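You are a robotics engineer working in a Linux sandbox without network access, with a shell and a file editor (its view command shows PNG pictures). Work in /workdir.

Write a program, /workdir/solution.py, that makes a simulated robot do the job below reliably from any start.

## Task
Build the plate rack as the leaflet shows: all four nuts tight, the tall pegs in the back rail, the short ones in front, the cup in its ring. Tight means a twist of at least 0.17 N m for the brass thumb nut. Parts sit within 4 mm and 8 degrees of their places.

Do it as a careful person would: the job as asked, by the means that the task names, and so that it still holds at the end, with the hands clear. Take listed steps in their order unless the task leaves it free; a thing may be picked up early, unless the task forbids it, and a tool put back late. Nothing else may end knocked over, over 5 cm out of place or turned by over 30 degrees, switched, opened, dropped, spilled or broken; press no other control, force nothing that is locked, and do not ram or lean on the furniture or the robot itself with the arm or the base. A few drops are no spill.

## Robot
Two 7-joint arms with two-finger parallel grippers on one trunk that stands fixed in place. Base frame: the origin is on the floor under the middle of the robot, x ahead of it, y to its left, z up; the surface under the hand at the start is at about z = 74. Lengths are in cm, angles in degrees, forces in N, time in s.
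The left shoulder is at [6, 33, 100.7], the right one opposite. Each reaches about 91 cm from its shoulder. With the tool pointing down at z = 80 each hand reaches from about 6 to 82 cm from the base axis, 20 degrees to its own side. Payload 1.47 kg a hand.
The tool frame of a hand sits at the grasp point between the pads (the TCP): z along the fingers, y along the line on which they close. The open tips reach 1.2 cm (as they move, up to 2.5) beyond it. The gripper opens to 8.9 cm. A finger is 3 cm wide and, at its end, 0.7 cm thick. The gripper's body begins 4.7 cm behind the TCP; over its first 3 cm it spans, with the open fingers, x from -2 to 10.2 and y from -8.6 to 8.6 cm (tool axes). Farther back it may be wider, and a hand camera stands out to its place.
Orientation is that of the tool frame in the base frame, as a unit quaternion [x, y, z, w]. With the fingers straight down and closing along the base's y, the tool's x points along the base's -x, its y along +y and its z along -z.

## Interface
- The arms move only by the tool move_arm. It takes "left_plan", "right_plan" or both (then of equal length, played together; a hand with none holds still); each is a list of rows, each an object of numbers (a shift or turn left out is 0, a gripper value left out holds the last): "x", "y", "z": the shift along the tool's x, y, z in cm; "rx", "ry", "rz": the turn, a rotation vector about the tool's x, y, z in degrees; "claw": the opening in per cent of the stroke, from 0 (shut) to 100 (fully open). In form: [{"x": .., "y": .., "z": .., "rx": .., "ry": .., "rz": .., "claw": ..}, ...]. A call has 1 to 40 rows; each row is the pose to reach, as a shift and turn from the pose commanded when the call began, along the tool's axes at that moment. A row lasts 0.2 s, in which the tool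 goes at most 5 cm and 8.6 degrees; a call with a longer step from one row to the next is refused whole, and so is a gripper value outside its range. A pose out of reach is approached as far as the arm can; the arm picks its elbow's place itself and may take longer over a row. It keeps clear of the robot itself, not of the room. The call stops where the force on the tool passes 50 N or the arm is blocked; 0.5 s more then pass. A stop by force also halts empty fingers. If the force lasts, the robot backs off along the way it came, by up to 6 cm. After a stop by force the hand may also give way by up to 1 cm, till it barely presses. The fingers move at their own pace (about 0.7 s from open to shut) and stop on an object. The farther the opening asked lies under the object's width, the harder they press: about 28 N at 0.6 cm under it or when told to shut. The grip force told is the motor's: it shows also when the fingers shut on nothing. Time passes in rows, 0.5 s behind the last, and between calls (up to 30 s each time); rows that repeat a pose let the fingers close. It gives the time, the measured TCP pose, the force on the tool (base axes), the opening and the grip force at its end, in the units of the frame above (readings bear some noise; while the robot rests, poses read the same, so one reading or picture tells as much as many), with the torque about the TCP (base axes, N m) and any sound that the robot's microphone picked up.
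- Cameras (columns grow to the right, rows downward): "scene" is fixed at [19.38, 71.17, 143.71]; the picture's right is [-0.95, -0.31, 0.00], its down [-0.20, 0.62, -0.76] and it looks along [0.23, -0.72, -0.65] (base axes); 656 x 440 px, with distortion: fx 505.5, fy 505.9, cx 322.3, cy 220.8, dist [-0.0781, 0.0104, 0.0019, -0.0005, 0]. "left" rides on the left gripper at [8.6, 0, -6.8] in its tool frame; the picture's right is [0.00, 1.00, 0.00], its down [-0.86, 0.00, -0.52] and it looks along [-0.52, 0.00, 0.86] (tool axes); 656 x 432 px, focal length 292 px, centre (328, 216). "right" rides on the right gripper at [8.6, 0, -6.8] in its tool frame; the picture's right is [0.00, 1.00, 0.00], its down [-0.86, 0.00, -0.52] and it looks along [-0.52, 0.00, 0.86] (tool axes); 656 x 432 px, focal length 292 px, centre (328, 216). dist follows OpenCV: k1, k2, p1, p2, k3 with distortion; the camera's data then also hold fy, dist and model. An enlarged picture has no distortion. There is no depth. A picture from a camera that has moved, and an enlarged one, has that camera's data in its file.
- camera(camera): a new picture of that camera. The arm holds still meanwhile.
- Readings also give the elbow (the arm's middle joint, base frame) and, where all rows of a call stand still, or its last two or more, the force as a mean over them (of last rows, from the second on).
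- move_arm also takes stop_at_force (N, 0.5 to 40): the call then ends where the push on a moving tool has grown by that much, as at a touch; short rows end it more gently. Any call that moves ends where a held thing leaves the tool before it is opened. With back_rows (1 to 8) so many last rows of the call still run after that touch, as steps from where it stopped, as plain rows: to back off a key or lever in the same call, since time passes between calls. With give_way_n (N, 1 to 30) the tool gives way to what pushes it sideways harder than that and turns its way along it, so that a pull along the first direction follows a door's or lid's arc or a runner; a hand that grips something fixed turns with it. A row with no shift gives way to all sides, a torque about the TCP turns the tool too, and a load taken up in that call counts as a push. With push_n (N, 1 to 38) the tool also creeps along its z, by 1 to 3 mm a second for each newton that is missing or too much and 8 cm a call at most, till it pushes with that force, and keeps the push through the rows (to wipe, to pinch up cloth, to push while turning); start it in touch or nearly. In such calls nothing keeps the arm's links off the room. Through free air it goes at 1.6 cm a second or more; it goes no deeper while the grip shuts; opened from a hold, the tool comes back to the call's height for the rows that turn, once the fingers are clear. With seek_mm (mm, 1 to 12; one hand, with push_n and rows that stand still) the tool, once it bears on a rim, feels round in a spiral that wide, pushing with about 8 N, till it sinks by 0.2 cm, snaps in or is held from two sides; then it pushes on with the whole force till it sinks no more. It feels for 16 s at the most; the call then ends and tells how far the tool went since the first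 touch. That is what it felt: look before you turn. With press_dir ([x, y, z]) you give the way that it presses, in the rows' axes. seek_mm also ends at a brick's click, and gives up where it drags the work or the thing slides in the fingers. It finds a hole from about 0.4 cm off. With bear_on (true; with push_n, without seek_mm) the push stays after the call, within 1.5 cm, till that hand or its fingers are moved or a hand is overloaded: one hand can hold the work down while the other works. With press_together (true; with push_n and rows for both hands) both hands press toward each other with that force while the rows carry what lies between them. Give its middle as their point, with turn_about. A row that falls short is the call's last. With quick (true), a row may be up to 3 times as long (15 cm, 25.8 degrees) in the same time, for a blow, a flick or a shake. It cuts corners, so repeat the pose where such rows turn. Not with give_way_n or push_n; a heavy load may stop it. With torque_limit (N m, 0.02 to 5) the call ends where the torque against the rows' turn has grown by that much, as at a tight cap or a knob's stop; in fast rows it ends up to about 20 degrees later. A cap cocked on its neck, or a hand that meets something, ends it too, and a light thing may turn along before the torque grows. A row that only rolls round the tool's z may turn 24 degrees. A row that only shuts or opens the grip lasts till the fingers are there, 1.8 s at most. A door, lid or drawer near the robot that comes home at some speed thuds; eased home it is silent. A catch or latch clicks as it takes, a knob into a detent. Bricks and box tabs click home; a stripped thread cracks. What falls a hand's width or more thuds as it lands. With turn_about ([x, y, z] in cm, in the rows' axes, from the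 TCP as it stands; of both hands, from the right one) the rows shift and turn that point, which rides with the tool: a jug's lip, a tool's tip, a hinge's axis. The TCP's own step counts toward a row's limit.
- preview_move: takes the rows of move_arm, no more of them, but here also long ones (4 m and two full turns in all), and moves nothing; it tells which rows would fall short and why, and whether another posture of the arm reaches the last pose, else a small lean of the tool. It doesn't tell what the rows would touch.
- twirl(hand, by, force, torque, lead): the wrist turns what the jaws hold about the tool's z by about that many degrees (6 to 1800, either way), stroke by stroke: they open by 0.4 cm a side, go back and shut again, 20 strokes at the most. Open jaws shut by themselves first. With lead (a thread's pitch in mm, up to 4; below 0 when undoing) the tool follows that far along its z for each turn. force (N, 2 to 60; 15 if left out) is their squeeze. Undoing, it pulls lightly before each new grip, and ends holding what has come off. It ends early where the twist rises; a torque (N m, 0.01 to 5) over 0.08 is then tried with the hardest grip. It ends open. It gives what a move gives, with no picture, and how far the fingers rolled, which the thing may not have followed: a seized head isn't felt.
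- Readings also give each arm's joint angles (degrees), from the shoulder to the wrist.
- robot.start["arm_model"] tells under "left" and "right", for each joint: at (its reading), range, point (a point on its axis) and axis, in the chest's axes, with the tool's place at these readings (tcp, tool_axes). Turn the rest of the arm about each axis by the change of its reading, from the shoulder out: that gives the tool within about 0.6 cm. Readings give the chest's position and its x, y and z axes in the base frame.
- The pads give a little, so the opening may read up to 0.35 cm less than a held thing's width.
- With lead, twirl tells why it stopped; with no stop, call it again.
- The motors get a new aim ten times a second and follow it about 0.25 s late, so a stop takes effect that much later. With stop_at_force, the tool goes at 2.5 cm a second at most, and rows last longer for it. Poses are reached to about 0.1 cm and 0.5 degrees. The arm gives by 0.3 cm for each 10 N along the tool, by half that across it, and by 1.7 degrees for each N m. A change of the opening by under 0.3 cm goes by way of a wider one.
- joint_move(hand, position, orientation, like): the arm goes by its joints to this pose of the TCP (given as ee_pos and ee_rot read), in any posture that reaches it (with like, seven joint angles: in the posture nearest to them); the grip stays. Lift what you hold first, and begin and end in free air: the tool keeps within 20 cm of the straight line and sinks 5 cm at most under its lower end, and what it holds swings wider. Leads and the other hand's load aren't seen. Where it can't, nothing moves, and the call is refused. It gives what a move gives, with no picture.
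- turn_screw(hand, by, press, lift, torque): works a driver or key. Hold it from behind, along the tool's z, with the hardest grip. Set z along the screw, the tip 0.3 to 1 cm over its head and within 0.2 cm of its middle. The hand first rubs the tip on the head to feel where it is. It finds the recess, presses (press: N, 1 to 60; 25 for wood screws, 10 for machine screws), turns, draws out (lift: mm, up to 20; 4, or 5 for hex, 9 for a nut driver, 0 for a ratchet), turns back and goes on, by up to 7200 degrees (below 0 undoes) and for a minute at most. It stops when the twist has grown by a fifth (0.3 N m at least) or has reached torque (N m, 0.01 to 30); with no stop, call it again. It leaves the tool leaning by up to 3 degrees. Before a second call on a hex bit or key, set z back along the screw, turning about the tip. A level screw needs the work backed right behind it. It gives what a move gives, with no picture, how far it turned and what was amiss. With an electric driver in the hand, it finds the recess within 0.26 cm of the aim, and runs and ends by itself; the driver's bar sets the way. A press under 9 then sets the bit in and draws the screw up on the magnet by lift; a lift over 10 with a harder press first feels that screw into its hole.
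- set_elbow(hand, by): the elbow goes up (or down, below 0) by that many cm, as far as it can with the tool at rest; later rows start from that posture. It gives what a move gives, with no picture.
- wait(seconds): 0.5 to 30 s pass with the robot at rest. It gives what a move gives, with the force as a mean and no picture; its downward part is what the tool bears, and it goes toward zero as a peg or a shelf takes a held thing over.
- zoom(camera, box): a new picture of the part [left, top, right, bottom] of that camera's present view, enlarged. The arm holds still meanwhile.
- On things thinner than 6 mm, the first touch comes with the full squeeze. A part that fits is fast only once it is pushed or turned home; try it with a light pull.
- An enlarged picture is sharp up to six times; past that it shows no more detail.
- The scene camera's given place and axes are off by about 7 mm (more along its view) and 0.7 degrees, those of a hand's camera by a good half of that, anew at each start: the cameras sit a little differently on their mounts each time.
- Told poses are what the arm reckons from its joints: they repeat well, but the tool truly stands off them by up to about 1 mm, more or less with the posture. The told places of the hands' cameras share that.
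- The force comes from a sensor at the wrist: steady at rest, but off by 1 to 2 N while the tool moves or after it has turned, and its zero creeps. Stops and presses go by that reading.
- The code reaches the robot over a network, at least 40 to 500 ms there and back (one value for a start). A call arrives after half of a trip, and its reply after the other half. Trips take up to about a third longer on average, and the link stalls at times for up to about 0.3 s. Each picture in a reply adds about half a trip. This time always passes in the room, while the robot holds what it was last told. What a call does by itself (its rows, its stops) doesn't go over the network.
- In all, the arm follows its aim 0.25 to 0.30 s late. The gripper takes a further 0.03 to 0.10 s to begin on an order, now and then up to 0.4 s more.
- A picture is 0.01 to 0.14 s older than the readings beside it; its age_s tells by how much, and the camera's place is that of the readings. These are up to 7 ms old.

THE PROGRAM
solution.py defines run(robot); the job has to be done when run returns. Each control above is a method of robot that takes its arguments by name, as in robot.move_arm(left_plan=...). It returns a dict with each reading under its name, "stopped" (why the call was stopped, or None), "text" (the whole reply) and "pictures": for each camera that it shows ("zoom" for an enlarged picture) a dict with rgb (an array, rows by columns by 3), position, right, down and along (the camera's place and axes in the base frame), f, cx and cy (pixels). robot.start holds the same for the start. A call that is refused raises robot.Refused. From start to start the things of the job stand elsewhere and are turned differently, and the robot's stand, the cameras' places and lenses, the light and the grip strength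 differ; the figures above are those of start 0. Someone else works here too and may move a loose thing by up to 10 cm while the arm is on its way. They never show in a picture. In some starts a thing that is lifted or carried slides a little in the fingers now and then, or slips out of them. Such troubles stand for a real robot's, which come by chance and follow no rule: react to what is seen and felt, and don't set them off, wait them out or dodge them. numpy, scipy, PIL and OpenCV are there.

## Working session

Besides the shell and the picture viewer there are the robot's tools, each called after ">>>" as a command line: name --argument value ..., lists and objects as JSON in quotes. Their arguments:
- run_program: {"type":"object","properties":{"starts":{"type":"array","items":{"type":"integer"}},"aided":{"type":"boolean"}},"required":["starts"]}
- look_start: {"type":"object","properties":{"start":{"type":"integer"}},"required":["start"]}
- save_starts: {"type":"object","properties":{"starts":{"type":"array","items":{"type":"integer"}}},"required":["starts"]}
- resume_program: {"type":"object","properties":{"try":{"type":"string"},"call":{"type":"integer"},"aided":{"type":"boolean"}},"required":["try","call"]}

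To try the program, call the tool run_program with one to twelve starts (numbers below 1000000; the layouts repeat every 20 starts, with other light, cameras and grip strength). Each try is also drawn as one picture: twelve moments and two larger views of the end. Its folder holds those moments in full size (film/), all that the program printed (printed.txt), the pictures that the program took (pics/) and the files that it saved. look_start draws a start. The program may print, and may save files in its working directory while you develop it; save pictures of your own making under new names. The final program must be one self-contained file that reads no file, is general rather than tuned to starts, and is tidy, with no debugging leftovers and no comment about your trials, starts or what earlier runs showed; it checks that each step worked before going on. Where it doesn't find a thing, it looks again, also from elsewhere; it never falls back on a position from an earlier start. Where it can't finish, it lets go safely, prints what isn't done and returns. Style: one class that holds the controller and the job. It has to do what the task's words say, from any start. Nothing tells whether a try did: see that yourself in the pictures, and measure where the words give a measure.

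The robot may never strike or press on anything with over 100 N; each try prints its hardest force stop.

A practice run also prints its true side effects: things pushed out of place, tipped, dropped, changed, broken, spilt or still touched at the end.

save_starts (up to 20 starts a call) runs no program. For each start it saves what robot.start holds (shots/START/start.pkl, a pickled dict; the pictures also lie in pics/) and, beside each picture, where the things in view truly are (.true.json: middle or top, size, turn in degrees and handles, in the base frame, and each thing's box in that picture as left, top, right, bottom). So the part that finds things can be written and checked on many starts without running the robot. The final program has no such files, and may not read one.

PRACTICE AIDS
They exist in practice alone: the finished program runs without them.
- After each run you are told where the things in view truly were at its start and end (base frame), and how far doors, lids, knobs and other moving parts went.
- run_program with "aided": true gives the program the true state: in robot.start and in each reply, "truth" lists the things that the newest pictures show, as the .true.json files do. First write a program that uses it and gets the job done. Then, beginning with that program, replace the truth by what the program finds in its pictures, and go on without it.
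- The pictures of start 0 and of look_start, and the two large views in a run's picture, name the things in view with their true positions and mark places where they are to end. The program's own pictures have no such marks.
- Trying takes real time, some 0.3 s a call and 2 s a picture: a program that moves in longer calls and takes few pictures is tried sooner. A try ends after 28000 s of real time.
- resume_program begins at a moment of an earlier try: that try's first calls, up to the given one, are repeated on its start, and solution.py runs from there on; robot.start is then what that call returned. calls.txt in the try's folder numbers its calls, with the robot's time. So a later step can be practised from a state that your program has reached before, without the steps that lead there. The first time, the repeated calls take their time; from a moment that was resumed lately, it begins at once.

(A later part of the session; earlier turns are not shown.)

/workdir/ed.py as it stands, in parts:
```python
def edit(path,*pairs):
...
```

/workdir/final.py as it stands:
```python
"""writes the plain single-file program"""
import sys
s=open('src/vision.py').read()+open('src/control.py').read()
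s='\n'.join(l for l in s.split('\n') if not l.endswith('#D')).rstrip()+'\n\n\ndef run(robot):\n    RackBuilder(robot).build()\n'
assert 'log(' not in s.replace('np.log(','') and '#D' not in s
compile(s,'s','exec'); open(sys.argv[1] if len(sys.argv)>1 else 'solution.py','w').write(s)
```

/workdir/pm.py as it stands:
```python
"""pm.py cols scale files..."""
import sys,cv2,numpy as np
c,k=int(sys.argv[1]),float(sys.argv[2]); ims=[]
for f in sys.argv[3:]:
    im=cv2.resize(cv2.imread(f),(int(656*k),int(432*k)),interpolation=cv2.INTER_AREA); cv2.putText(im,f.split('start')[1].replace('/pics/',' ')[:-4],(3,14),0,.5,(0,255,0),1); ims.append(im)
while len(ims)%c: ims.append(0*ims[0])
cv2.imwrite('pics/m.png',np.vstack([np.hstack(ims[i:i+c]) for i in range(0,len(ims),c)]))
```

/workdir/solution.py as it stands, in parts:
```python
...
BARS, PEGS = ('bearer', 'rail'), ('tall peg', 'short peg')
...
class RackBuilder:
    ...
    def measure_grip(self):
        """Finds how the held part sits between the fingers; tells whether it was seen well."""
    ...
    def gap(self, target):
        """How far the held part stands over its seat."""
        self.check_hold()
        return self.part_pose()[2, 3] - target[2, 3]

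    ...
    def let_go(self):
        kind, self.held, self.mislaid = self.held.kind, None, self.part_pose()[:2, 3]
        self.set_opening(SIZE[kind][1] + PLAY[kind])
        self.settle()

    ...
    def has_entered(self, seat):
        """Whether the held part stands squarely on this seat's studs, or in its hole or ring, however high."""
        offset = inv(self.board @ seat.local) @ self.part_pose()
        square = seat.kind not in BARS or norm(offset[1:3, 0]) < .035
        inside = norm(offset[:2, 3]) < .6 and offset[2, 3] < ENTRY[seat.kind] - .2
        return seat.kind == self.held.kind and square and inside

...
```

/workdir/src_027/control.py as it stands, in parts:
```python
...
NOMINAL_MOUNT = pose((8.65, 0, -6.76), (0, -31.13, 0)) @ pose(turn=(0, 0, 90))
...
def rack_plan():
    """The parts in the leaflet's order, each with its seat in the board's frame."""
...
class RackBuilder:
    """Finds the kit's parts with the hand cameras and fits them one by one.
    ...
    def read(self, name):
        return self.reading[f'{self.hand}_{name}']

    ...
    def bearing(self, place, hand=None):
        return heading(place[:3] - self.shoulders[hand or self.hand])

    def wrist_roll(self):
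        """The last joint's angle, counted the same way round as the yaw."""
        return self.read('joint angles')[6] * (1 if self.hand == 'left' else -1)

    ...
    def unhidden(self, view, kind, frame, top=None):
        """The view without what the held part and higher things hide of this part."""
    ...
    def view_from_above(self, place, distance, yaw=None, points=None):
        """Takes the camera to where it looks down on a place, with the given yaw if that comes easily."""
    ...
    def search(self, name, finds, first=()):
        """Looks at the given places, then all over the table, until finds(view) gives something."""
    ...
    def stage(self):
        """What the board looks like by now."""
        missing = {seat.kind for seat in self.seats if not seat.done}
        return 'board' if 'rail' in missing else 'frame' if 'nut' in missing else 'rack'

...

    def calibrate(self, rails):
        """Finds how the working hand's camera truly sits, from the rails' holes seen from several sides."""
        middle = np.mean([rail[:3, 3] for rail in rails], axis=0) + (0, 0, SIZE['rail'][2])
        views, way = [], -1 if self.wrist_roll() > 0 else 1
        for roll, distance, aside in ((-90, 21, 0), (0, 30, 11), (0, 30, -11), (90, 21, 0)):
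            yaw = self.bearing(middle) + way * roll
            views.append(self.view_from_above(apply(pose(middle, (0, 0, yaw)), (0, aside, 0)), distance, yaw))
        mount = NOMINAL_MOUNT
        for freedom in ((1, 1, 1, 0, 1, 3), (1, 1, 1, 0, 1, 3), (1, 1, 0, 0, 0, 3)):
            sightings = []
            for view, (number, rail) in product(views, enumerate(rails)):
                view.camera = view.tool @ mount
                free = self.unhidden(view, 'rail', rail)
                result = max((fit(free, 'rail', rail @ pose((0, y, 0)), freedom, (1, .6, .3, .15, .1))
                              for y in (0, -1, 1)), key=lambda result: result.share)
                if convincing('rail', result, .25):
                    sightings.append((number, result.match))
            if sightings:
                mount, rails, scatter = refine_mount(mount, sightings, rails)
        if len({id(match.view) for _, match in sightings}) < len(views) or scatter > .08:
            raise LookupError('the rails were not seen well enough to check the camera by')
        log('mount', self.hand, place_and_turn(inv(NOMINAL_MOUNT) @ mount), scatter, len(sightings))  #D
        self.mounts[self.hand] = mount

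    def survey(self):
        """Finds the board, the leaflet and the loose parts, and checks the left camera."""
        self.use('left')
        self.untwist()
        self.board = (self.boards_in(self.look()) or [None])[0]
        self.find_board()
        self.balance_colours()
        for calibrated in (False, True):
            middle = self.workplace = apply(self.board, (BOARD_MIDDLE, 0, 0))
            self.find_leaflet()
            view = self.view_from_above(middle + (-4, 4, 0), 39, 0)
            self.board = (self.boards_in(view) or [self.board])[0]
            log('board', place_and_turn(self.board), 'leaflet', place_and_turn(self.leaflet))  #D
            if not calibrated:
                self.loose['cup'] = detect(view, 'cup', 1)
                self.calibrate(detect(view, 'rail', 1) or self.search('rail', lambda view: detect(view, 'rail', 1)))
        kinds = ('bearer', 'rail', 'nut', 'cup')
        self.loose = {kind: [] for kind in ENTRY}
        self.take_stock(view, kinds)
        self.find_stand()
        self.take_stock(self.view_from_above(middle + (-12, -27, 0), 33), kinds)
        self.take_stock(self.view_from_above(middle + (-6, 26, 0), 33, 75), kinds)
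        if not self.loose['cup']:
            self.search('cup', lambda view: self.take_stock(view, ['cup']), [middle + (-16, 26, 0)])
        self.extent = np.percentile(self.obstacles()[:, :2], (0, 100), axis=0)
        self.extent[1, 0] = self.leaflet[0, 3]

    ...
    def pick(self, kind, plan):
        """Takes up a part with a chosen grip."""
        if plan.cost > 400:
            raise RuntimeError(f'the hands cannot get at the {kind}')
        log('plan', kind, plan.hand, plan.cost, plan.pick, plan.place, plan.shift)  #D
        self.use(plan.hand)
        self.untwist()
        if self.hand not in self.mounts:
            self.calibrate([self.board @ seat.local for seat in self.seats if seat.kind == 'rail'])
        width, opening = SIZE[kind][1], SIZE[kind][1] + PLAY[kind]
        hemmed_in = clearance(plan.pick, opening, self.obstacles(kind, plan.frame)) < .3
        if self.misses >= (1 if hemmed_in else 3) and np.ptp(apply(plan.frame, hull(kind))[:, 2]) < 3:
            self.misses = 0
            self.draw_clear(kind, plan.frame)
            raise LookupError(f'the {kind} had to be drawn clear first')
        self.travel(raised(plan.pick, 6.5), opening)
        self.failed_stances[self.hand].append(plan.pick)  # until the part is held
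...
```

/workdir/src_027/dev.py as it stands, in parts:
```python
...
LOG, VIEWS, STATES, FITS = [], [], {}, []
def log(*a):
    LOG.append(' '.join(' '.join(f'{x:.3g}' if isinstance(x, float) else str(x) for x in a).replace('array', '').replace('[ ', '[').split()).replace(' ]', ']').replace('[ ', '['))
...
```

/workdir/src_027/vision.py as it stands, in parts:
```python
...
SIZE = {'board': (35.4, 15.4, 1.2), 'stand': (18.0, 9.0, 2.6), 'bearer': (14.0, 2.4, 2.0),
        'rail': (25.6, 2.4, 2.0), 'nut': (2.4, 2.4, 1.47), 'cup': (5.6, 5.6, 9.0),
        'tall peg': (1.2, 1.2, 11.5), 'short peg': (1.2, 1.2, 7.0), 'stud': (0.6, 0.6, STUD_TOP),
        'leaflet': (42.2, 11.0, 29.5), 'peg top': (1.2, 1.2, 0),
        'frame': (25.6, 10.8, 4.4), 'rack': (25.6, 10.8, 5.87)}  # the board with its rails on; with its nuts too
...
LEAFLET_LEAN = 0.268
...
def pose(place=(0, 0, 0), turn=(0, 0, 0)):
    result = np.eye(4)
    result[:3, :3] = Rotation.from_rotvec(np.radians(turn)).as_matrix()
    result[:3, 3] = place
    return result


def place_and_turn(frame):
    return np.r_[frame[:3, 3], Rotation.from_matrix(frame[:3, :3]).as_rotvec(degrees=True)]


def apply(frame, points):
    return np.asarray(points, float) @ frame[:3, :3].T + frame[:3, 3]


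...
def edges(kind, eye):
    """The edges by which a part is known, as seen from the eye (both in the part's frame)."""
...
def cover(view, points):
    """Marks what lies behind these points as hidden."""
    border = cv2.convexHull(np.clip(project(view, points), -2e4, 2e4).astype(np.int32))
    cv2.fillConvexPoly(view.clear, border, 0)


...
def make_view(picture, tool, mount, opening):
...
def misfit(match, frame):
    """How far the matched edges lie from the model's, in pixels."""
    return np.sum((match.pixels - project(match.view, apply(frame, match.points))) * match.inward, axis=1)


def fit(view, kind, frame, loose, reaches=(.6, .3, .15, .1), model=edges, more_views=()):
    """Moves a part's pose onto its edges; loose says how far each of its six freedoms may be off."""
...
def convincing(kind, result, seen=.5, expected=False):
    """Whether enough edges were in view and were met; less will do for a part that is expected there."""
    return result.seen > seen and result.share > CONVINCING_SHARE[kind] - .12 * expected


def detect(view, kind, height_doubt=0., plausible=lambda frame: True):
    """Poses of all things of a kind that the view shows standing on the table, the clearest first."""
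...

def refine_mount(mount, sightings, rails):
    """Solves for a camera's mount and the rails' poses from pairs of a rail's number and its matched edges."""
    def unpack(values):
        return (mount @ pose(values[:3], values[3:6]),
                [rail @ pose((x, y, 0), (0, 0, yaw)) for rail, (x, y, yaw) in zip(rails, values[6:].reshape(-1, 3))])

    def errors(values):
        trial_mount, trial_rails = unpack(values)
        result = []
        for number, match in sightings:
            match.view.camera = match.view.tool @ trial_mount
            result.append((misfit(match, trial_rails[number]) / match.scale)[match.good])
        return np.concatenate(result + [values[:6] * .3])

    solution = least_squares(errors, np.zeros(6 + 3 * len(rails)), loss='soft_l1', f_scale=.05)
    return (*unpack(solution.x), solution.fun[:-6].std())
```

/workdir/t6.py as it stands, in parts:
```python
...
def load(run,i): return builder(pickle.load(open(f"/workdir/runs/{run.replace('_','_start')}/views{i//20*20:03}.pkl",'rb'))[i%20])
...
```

```bash
cd /workdir && P=runs/027_start171/pics; python3 pm.py 4 .7 $P/612_right.png $P/614_right.png $P/616_right.png $P/618_right.png $P/620_right.png $P/622_right.png $P/624_right.png $P/627_right.png $P/667_right.png $P/669_right.png $P/671_right.png $P/673_right.png; sed -n '/^def hull/,+0p' solution.py
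```

```text
def hull(kind):
```

View /workdir/pics/m.png

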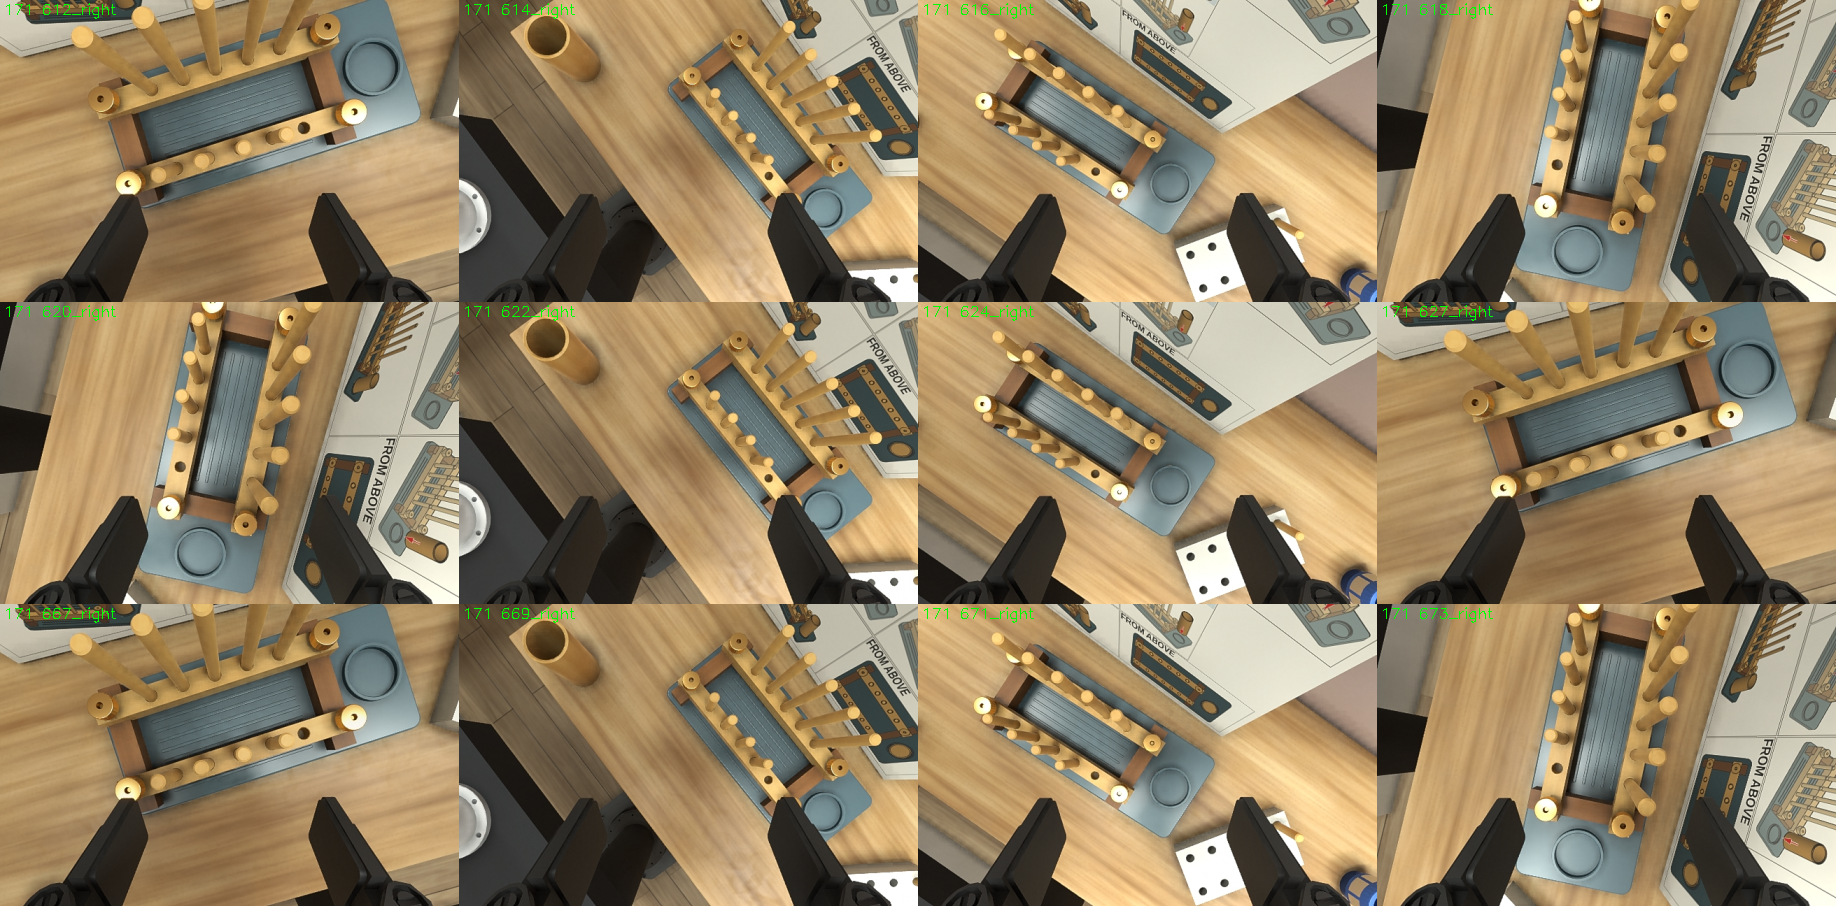

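```bash
cd /workdir && cat ed.py && python3 - <<'E'
s=open('src/control.py').read()
a=s.index("    def calibrate(self, rails):"); b=s.index("    def survey(self):")
s=s[:a]+'''    def calibrate(self, kind, frames):
        """Finds how the working hand's camera truly sits, from the things at these poses seen from several sides."""
        middle = np.mean([frame[:3, 3] for frame in frames], axis=0) + (0, 0, SIZE[kind][2])
        views, way = [], -1 if self.wrist_roll() > 0 else 1
        for roll, distance, aside in ((-90, 21, 0), (0, 30, 11), (0, 30, -11), (90, 21, 0)):
            yaw = self.bearing(middle) + way * roll
            views.append(self.view_from_above(apply(pose(middle, (0, 0, yaw)), (0, aside, 0)), distance, yaw))
        mount = NOMINAL_MOUNT
        for freedom in ((1, 1, 1, 0, 1, 3), (1, 1, 1, 0, 1, 3), (1, 1, 0, 0, 0, 3)):
            sightings = []
            for view, (number, frame) in product(views, enumerate(frames)):
                view.camera = view.tool @ mount
                free = self.unhidden(view, kind, frame)
                result = max((fit(free, kind, frame @ pose((0, y, 0)), freedom, (1, .6, .3, .15, .1))
                              for y in (0, -1, 1)), key=lambda result: result.share)
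                if convincing(kind, result, .25):
                    sightings.append((number, result.match))
            if sightings:
                mount, frames, scatter = refine_mount(mount, sightings, frames)
        if len({id(match.view) for _, match in sightings}) < len(views) or scatter > .08:
            raise LookupError(f'the {kind} was not seen well enough to check the camera by')
        log('mount', self.hand, place_and_turn(inv(NOMINAL_MOUNT) @ mount), scatter, len(sightings))  #D
        self.mounts[self.hand] = mount

'''+s[b:]
s=s.replace("""                self.calibrate(detect(view, 'rail', 1) or self.search('rail', lambda view: detect(view, 'rail', 1)))
""","""                rails = detect(view, 'rail', 1) or self.search('rail', lambda view: detect(view, 'rail', 1))
                self.calibrate('rail', rails)
""")
s=s.replace("self.calibrate([self.board @ seat.local for seat in self.seats if seat.kind == 'rail'])","self.calibrate(self.stage(), [self.board])")
open('src/control.py','w').write(s)
v=open('src/vision.py').read()
a=v.index("def refine_mount"); 
print(v[a:])
E
cat > caltest.py <<'E'
import sys,glob,pickle,json
from multiprocessing import Pool
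exec(open('src/vision.py').read()+open('src/control.py').read()+open('src/dev.py').read())
cv2.setNumThreads(1)
def mk(state, vs):
    b=RackBuilder.__new__(RackBuilder); vars(b).update(pickle.loads(state)); b.wrist_roll=lambda:0
    it=iter(vs)
    def vfa(*a):
        v=next(it); view=make_view({**v,'rgb':cv2.imdecode(np.frombuffer(v['rgb'],np.uint8),1) if isinstance(v['rgb'],bytes) else v['rgb']},v['tool'],NOMINAL_MOUNT,v['opening'])
        if b.leaflet is not None:
            w,_,h=SIZE['leaflet']; cover(view,apply(b.leaflet,[(x*w,LEAFLET_LEAN*z,z) for x in(-.5,.5) for z in(1.5,h)]))
        return view
    b.view_from_above=vfa
    return b
def both(state,vs,fill=False):
    out=[]
    for mode in (0,1,2):
        b=mk(state,vs)
        if mode==2:
            if b.stage()!='rack': continue
            for s in b.seats[:18]: s.done=True
        try:
            b.calibrate('rail',[b.board@s.local for s in b.seats if s.kind=='rail']) if mode==0 else b.calibrate(b.stage(),[b.board])
            out.append((b.mounts['right'],LOG[-1].split()[-2]))
        except LookupError as e: out.append(None)
    return out
def tcp_shift(m0,m1,p=(0,0,9)): return apply(m1@inv(m0),p)-p
def job(d):
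    if 'mount right' not in open(d+'/log.txt').read(): return
    V=[v for f in sorted(glob.glob(d+'/views*.pkl')) for v in pickle.load(open(f,'rb'))]
    vs=[v for v in V if v['hand']=='right' and 'right' not in pickle.loads(v['state'])['mounts']][-4:]
    if len(vs)<4: return
    st=pickle.loads(vs[0]['state']); o=both(vs[0]['state'],vs)
    return f"{d[5:]} done {sum(s.done for s in st['seats'])} "+' | '.join('FAIL' if x is None else f"{x[1]} {tcp_shift(o[0][0],x[0]) if i and o[0] else ''}" for i,x in enumerate(o))
if __name__=='__main__':
    with Pool(4) as p:
        for r in p.map(job,[d for n in sys.argv[1:] for d in sorted(glob.glob(f'runs/{n}_*')) if glob.glob(d+'/views*')]):
            if r: print(r)
E
nproc; time python3 caltest.py 019 020 021 022 026
```

```text
def edit(path,*pairs):
    s=open('/workdir/src/'+path+'.py').read()
    for a,b in pairs:
        if isinstance(a,tuple):
            i=s.index(a[0]);j=s.index(a[1],i+1);s=s[:i]+b+s[j:]
        else:
            assert s.count(a)==1,(s.count(a),a)
            s=s.replace(a,b)
    open('/workdir/src/'+path+'.py','w').write(s)
def refine_mount(mount, sightings, rails):
    """Solves for a camera's mount and the rails' poses from pairs of a rail's number and its matched edges."""
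    def unpack(values):
        return (mount @ pose(values[:3], values[3:6]),
                [rail @ pose((x, y, 0), (0, 0, yaw)) for rail, (x, y, yaw) in zip(rails, values[6:].reshape(-1, 3))])

    def errors(values):
        trial_mount, trial_rails = unpack(values)
        result = []
        for number, match in sightings:
            match.view.camera = match.view.tool @ trial_mount
            result.append((misfit(match, trial_rails[number]) / match.scale)[match.good])
        return np.concatenate(result + [values[:6] * .3])

    solution = least_squares(errors, np.zeros(6 + 3 * len(rails)), loss='soft_l1', f_scale=.05)
    return (*unpack(solution.x), solution.fun[:-6].std())

2
020_start108 done 7 0.0151  | 0.0196 [ 0.    0.   -0.01]
020_start109 done 12 0.0315  | 0.0371 [-0.01 -0.01  0.01] | 0.0378 [-0.   -0.01 -0.  ]
020_start110 done 7 0.0251  | 0.0378 [ 0.01  0.   -0.04]
020_start111 done 17 0.0194  | 0.036 [-0.01 -0.02  0.05] | 0.0372 [-0.01 -0.02  0.04]
020_start112 done 11 0.0215  | 0.0354 [ 0.01 -0.01 -0.01] | 0.0369 [ 0.01 -0.01 -0.01]
020_start113 done 12 0.0322  | 0.0377 [-0.01 -0.    0.  ] | 0.0362 [-0.01 -0.    0.  ]
020_start115 done 12 0.0204  | 0.0297 [-0.    0.01  0.02] | 0.0318 [-0.01  0.    0.02]
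021_start115 done 12 0.0209  | 0.0314 [-0.01 -0.01  0.01] | 0.0334 [-0.02 -0.01  0.02]
021_start120 done 9 0.03  | 0.0357 [0.   0.   0.01] | 0.0349 [0.01 0.01 0.01]
021_start124 done 12 0.0373  | 0.0468 [0.01 0.   0.05] | 0.041 [ 0.01 -0.    0.06]
021_start126 done 10 0.0338  | 0.0364 [ 0.01 -0.    0.02] | 0.0368 [0.03 0.01 0.03]
021_start127 done 7 0.0352  | 0.0357 [-0.  0.  0.]
021_start128 done 7 0.0192  | 0.0383 [ 0.01 -0.01 -0.02]
022_start128 done 7 0.0162  | 0.0194 [ 0.01  0.   -0.02]
022_start129 done 12 0.0359  | 0.0364 [-0.   -0.    0.02] | 0.0371 [-0.01 -0.01  0.02]
022_start130 done 7 0.032  | 0.0387 [-0.02  0.    0.04]
022_start131 done 17 0.0269  | 0.0405 [-0.02  0.01  0.07] | 0.0408 [-0.02  0.01  0.08]
022_start132 done 11 0.0268  | 0.0408 [-0.02  0.    0.03] | 0.041 [-0.01  0.01  0.03]
022_start140 done 9 0.0156  | 0.0378 [0.01 0.01 0.01] | 0.0338 [0.02 0.02 0.03]
022_start143 done 15 0.0213  | 0.0394 [-0.03 -0.    0.06] | 0.0375 [-0.03 -0.01  0.06]
022_start146 done 10 0.0243  | 0.0336 [0.   0.   0.01] | 0.0332 [0.01 0.01 0.04]
026_start160 done 9 0.0219  | 0.0353 [0.   0.   0.01] | 0.0402 [0.02 0.02 0.02]
026_start164 done 12 0.0298  | 0.0349 [ 0.   -0.    0.03] | 0.0367 [ 0.01 -0.    0.03]
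026_start166 done 10 0.0194  | 0.0348 [ 0.01 -0.    0.  ] | 0.0335 [0.01 0.   0.01]
026_start167 done 7 0.0295  | 0.0342 [-0.02  0.    0.03]
026_start168 done 7 0.0213  | 0.0252 [-0.01  0.    0.02]
026_start169 done 12 0.0172  | 0.0396 [ 0.01 -0.01  0.  ] | 0.0402 [ 0.02 -0.   -0.01]
026_start170 done 7 0.0304  | 0.0306 [-0.   -0.    0.01]
real	0m45.484s
user	1m25.144s
sys	0m1.272s
```

```bash
cd /workdir && python3 - <<'E'
from ed import edit
edit('vision',(("def refine_mount","    return (*unpack"),'''def refine_mount(mount, sightings, frames):
    """Solves for a camera's mount and some things' poses from pairs of a thing's number and its matched edges."""
    def unpack(values):
        shifts = [pose((x, y, 0), (0, 0, yaw)) for x, y, yaw in values[6:].reshape(-1, 3)]
        return mount @ pose(values[:3], values[3:6]), [frame @ shift for frame, shift in zip(frames, shifts)]

    def errors(values):
        trial_mount, trial_frames = unpack(values)
        result = []
        for number, match in sightings:
            match.view.camera = match.view.tool @ trial_mount
            result.append((misfit(match, trial_frames[number]) / match.scale)[match.good])
        return np.concatenate(result + [values[:6] * .3])

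    solution = least_squares(errors, np.zeros(6 + 3 * len(frames)), loss='soft_l1', f_scale=.05)
'''))
E
cat > cal171.py <<'E'
from caltest import *
b=RackBuilder.__new__(RackBuilder)
seats=rack_plan()
for s in seats[:17]: s.done=True
st=pickle.dumps(dict(hand='right',mounts={},shoulders={'right':np.array([6,-33,100.])},board=pose((54.96,15.5,74),(0,0,-87.7)),leaflet=None,stand=None,loose={},seats=seats,held=None))
fs=sorted(glob.glob('runs/027_start171/pics/6*_right.json'))[:28]
V=[]
for f in fs:
    j=json.load(open(f)); C=np.eye(4); C[:3,:3]=Rotation.from_matrix(np.c_[j['right'],j['down'],j['along']]).as_matrix(); C[:3,3]=j['position']
    V.append(dict(j,rgb=cv2.imread(f[:-4]+'png')[...,::-1],tool=C@inv(NOMINAL_MOUNT),opening=8.9))
for i in range(0,28,4):
    print(' | '.join('FAIL' if x is None else f"{x[1]} {tcp_shift(NOMINAL_MOUNT,x[0])}" for x in both(st,V[i:i+4])))
E
python3 cal171.py
```

```text
FAIL | 0.0362 [-0.09  0.07  0.37] | 0.037 [-0.09  0.07  0.37]
FAIL | 0.0364 [-0.1   0.09  0.36] | 0.0365 [-0.1   0.08  0.36]
FAIL | 0.0356 [-0.11  0.08  0.36] | 0.0363 [-0.11  0.08  0.36]
FAIL | 0.0344 [-0.11  0.08  0.34] | 0.0348 [-0.11  0.08  0.34]
FAIL | 0.0347 [-0.09  0.11  0.35] | 0.0351 [-0.09  0.11  0.34]
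FAIL | 0.0354 [-0.1   0.11  0.34] | 0.0355 [-0.1   0.11  0.34]
FAIL | 0.0356 [-0.1   0.1   0.35] | 0.0361 [-0.1   0.1   0.34]
```

```bash
cd /workdir && for f in $(grep -l "stuck on its" runs/0{19,20,21,22,24,25,26}_*/log.txt); do echo $f; grep -B7 "stuck on its" $f | grep -E "^(gap|sight|grip)" | cut -c1-100; done; ls runs/027_start174/pics/*.png | xargs -n1 basename | sed -n 18,52p | tr '\n' ' '
```

```text
runs/022_start140/log.txt
gap after seek rail -0.00846 [-0.04 -0.07]
sight rail [0.08 0. 0. 0. 0.47 -1.44] 0.614 0.641
grip rail change [-0.01 -0. 0.07 0. 3.61 -1.72] 1 0.699
runs/026_start170/log.txt
gap after seek rail -0.0221 [0.02 -0.02]
sight rail [0.07 -0.01 0.01 0. 1.12 -0.16] 0.705 0.641
grip rail change [-0.05 -0. 0.01 0. 3.61 0.06] 0.979 0.684
041_zoom.png 046_zoom.png 049_zoom.png 050_left.png 056_left.png 062_left.png 063_zoom.png 068_zoom.png 073_zoom.png 075_zoom.png 076_left.png 082_left.png 088_left.png 089_zoom.png 092_left.png 097_left.png 099_left.png 100_left.png 105_left.png 109_left.png 112_left.png 117_left.png 119_left.png 120_left.png 128_left.png 129_left.png 134_left.png 136_zoom.png 138_zoom.png 143_left.png 147_left.png 149_left.png 153_left.png 155_zoom.png 161_zoom.png grep: runs/019_*/log.txt: No such file or directory
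```

```bash
cd /workdir && cmp solution.py /tmp/solution_027.py && echo "solution.py is still the run-027 file"; python3 - <<'E'
from ed import edit
edit('control',("""            if kind in BARS and self.measure_grip() and self.has_entered(seat):
                self.let_go()""","""            if kind in BARS and self.measure_grip() and self.has_entered(seat):
                if abs(self.gap(target)) < .15:
                    return
                self.let_go()"""))
E
python3 final.py && awk 'length>120' solution.py; python3 -c "import solution; print('imports')"; grep -n "#D\|pickle\|imwrite\|truth\| open(" solution.py; diff /tmp/solution_027.py solution.py; cp solution.py /tmp/solution_028.py
```

```text
solution.py is still the run-027 file
imports
521,522c521,522
< def refine_mount(mount, sightings, rails):
<     """Solves for a camera's mount and the rails' poses from pairs of a rail's number and its matched edges."""
---
> def refine_mount(mount, sightings, frames):
>     """Solves for a camera's mount and some things' poses from pairs of a thing's number and its matched edges."""
524,525c524,525
<         return (mount @ pose(values[:3], values[3:6]),
<                 [rail @ pose((x, y, 0), (0, 0, yaw)) for rail, (x, y, yaw) in zip(rails, values[6:].reshape(-1, 3))])
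---
>         shifts = [pose((x, y, 0), (0, 0, yaw)) for x, y, yaw in values[6:].reshape(-1, 3)]
>         return mount @ pose(values[:3], values[3:6]), [frame @ shift for frame, shift in zip(frames, shifts)]
528c528
<         trial_mount, trial_rails = unpack(values)
---
>         trial_mount, trial_frames = unpack(values)
532c532
<             result.append((misfit(match, trial_rails[number]) / match.scale)[match.good])
---
>             result.append((misfit(match, trial_frames[number]) / match.scale)[match.good])
535c535
<     solution = least_squares(errors, np.zeros(6 + 3 * len(rails)), loss='soft_l1', f_scale=.05)
---
>     solution = least_squares(errors, np.zeros(6 + 3 * len(frames)), loss='soft_l1', f_scale=.05)
1142,1144c1142,1144
<     def calibrate(self, rails):
<         """Finds how the working hand's camera truly sits, from the rails' holes seen from several sides."""
<         middle = np.mean([rail[:3, 3] for rail in rails], axis=0) + (0, 0, SIZE['rail'][2])
---
>     def calibrate(self, kind, frames):
>         """Finds how the working hand's camera truly sits, from the things at these poses seen from several sides."""
>         middle = np.mean([frame[:3, 3] for frame in frames], axis=0) + (0, 0, SIZE[kind][2])
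1152c1152
<             for view, (number, rail) in product(views, enumerate(rails)):
---
>             for view, (number, frame) in product(views, enumerate(frames)):
1154,1155c1154,1155
<                 free = self.unhidden(view, 'rail', rail)
<                 result = max((fit(free, 'rail', rail @ pose((0, y, 0)), freedom, (1, .6, .3, .15, .1))
---
>                 free = self.unhidden(view, kind, frame)
>                 result = max((fit(free, kind, frame @ pose((0, y, 0)), freedom, (1, .6, .3, .15, .1))
1157c1157
<                 if convincing('rail', result, .25):
---
>                 if convincing(kind, result, .25):
1160c1160
<                 mount, rails, scatter = refine_mount(mount, sightings, rails)
---
>                 mount, frames, scatter = refine_mount(mount, sightings, frames)
1162c1162
<             raise LookupError('the rails were not seen well enough to check the camera by')
---
>             raise LookupError(f'the {kind} was not seen well enough to check the camera by')
1179c1179,1180
<                 self.calibrate(detect(view, 'rail', 1) or self.search('rail', lambda view: detect(view, 'rail', 1)))
---
>                 rails = detect(view, 'rail', 1) or self.search('rail', lambda view: detect(view, 'rail', 1))
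>                 self.calibrate('rail', rails)
1339c1340
<             self.calibrate([self.board @ seat.local for seat in self.seats if seat.kind == 'rail'])
---
>             self.calibrate(self.stage(), [self.board])
1539a1541,1542
>                 if abs(self.gap(target)) < .15:
>                     return
```

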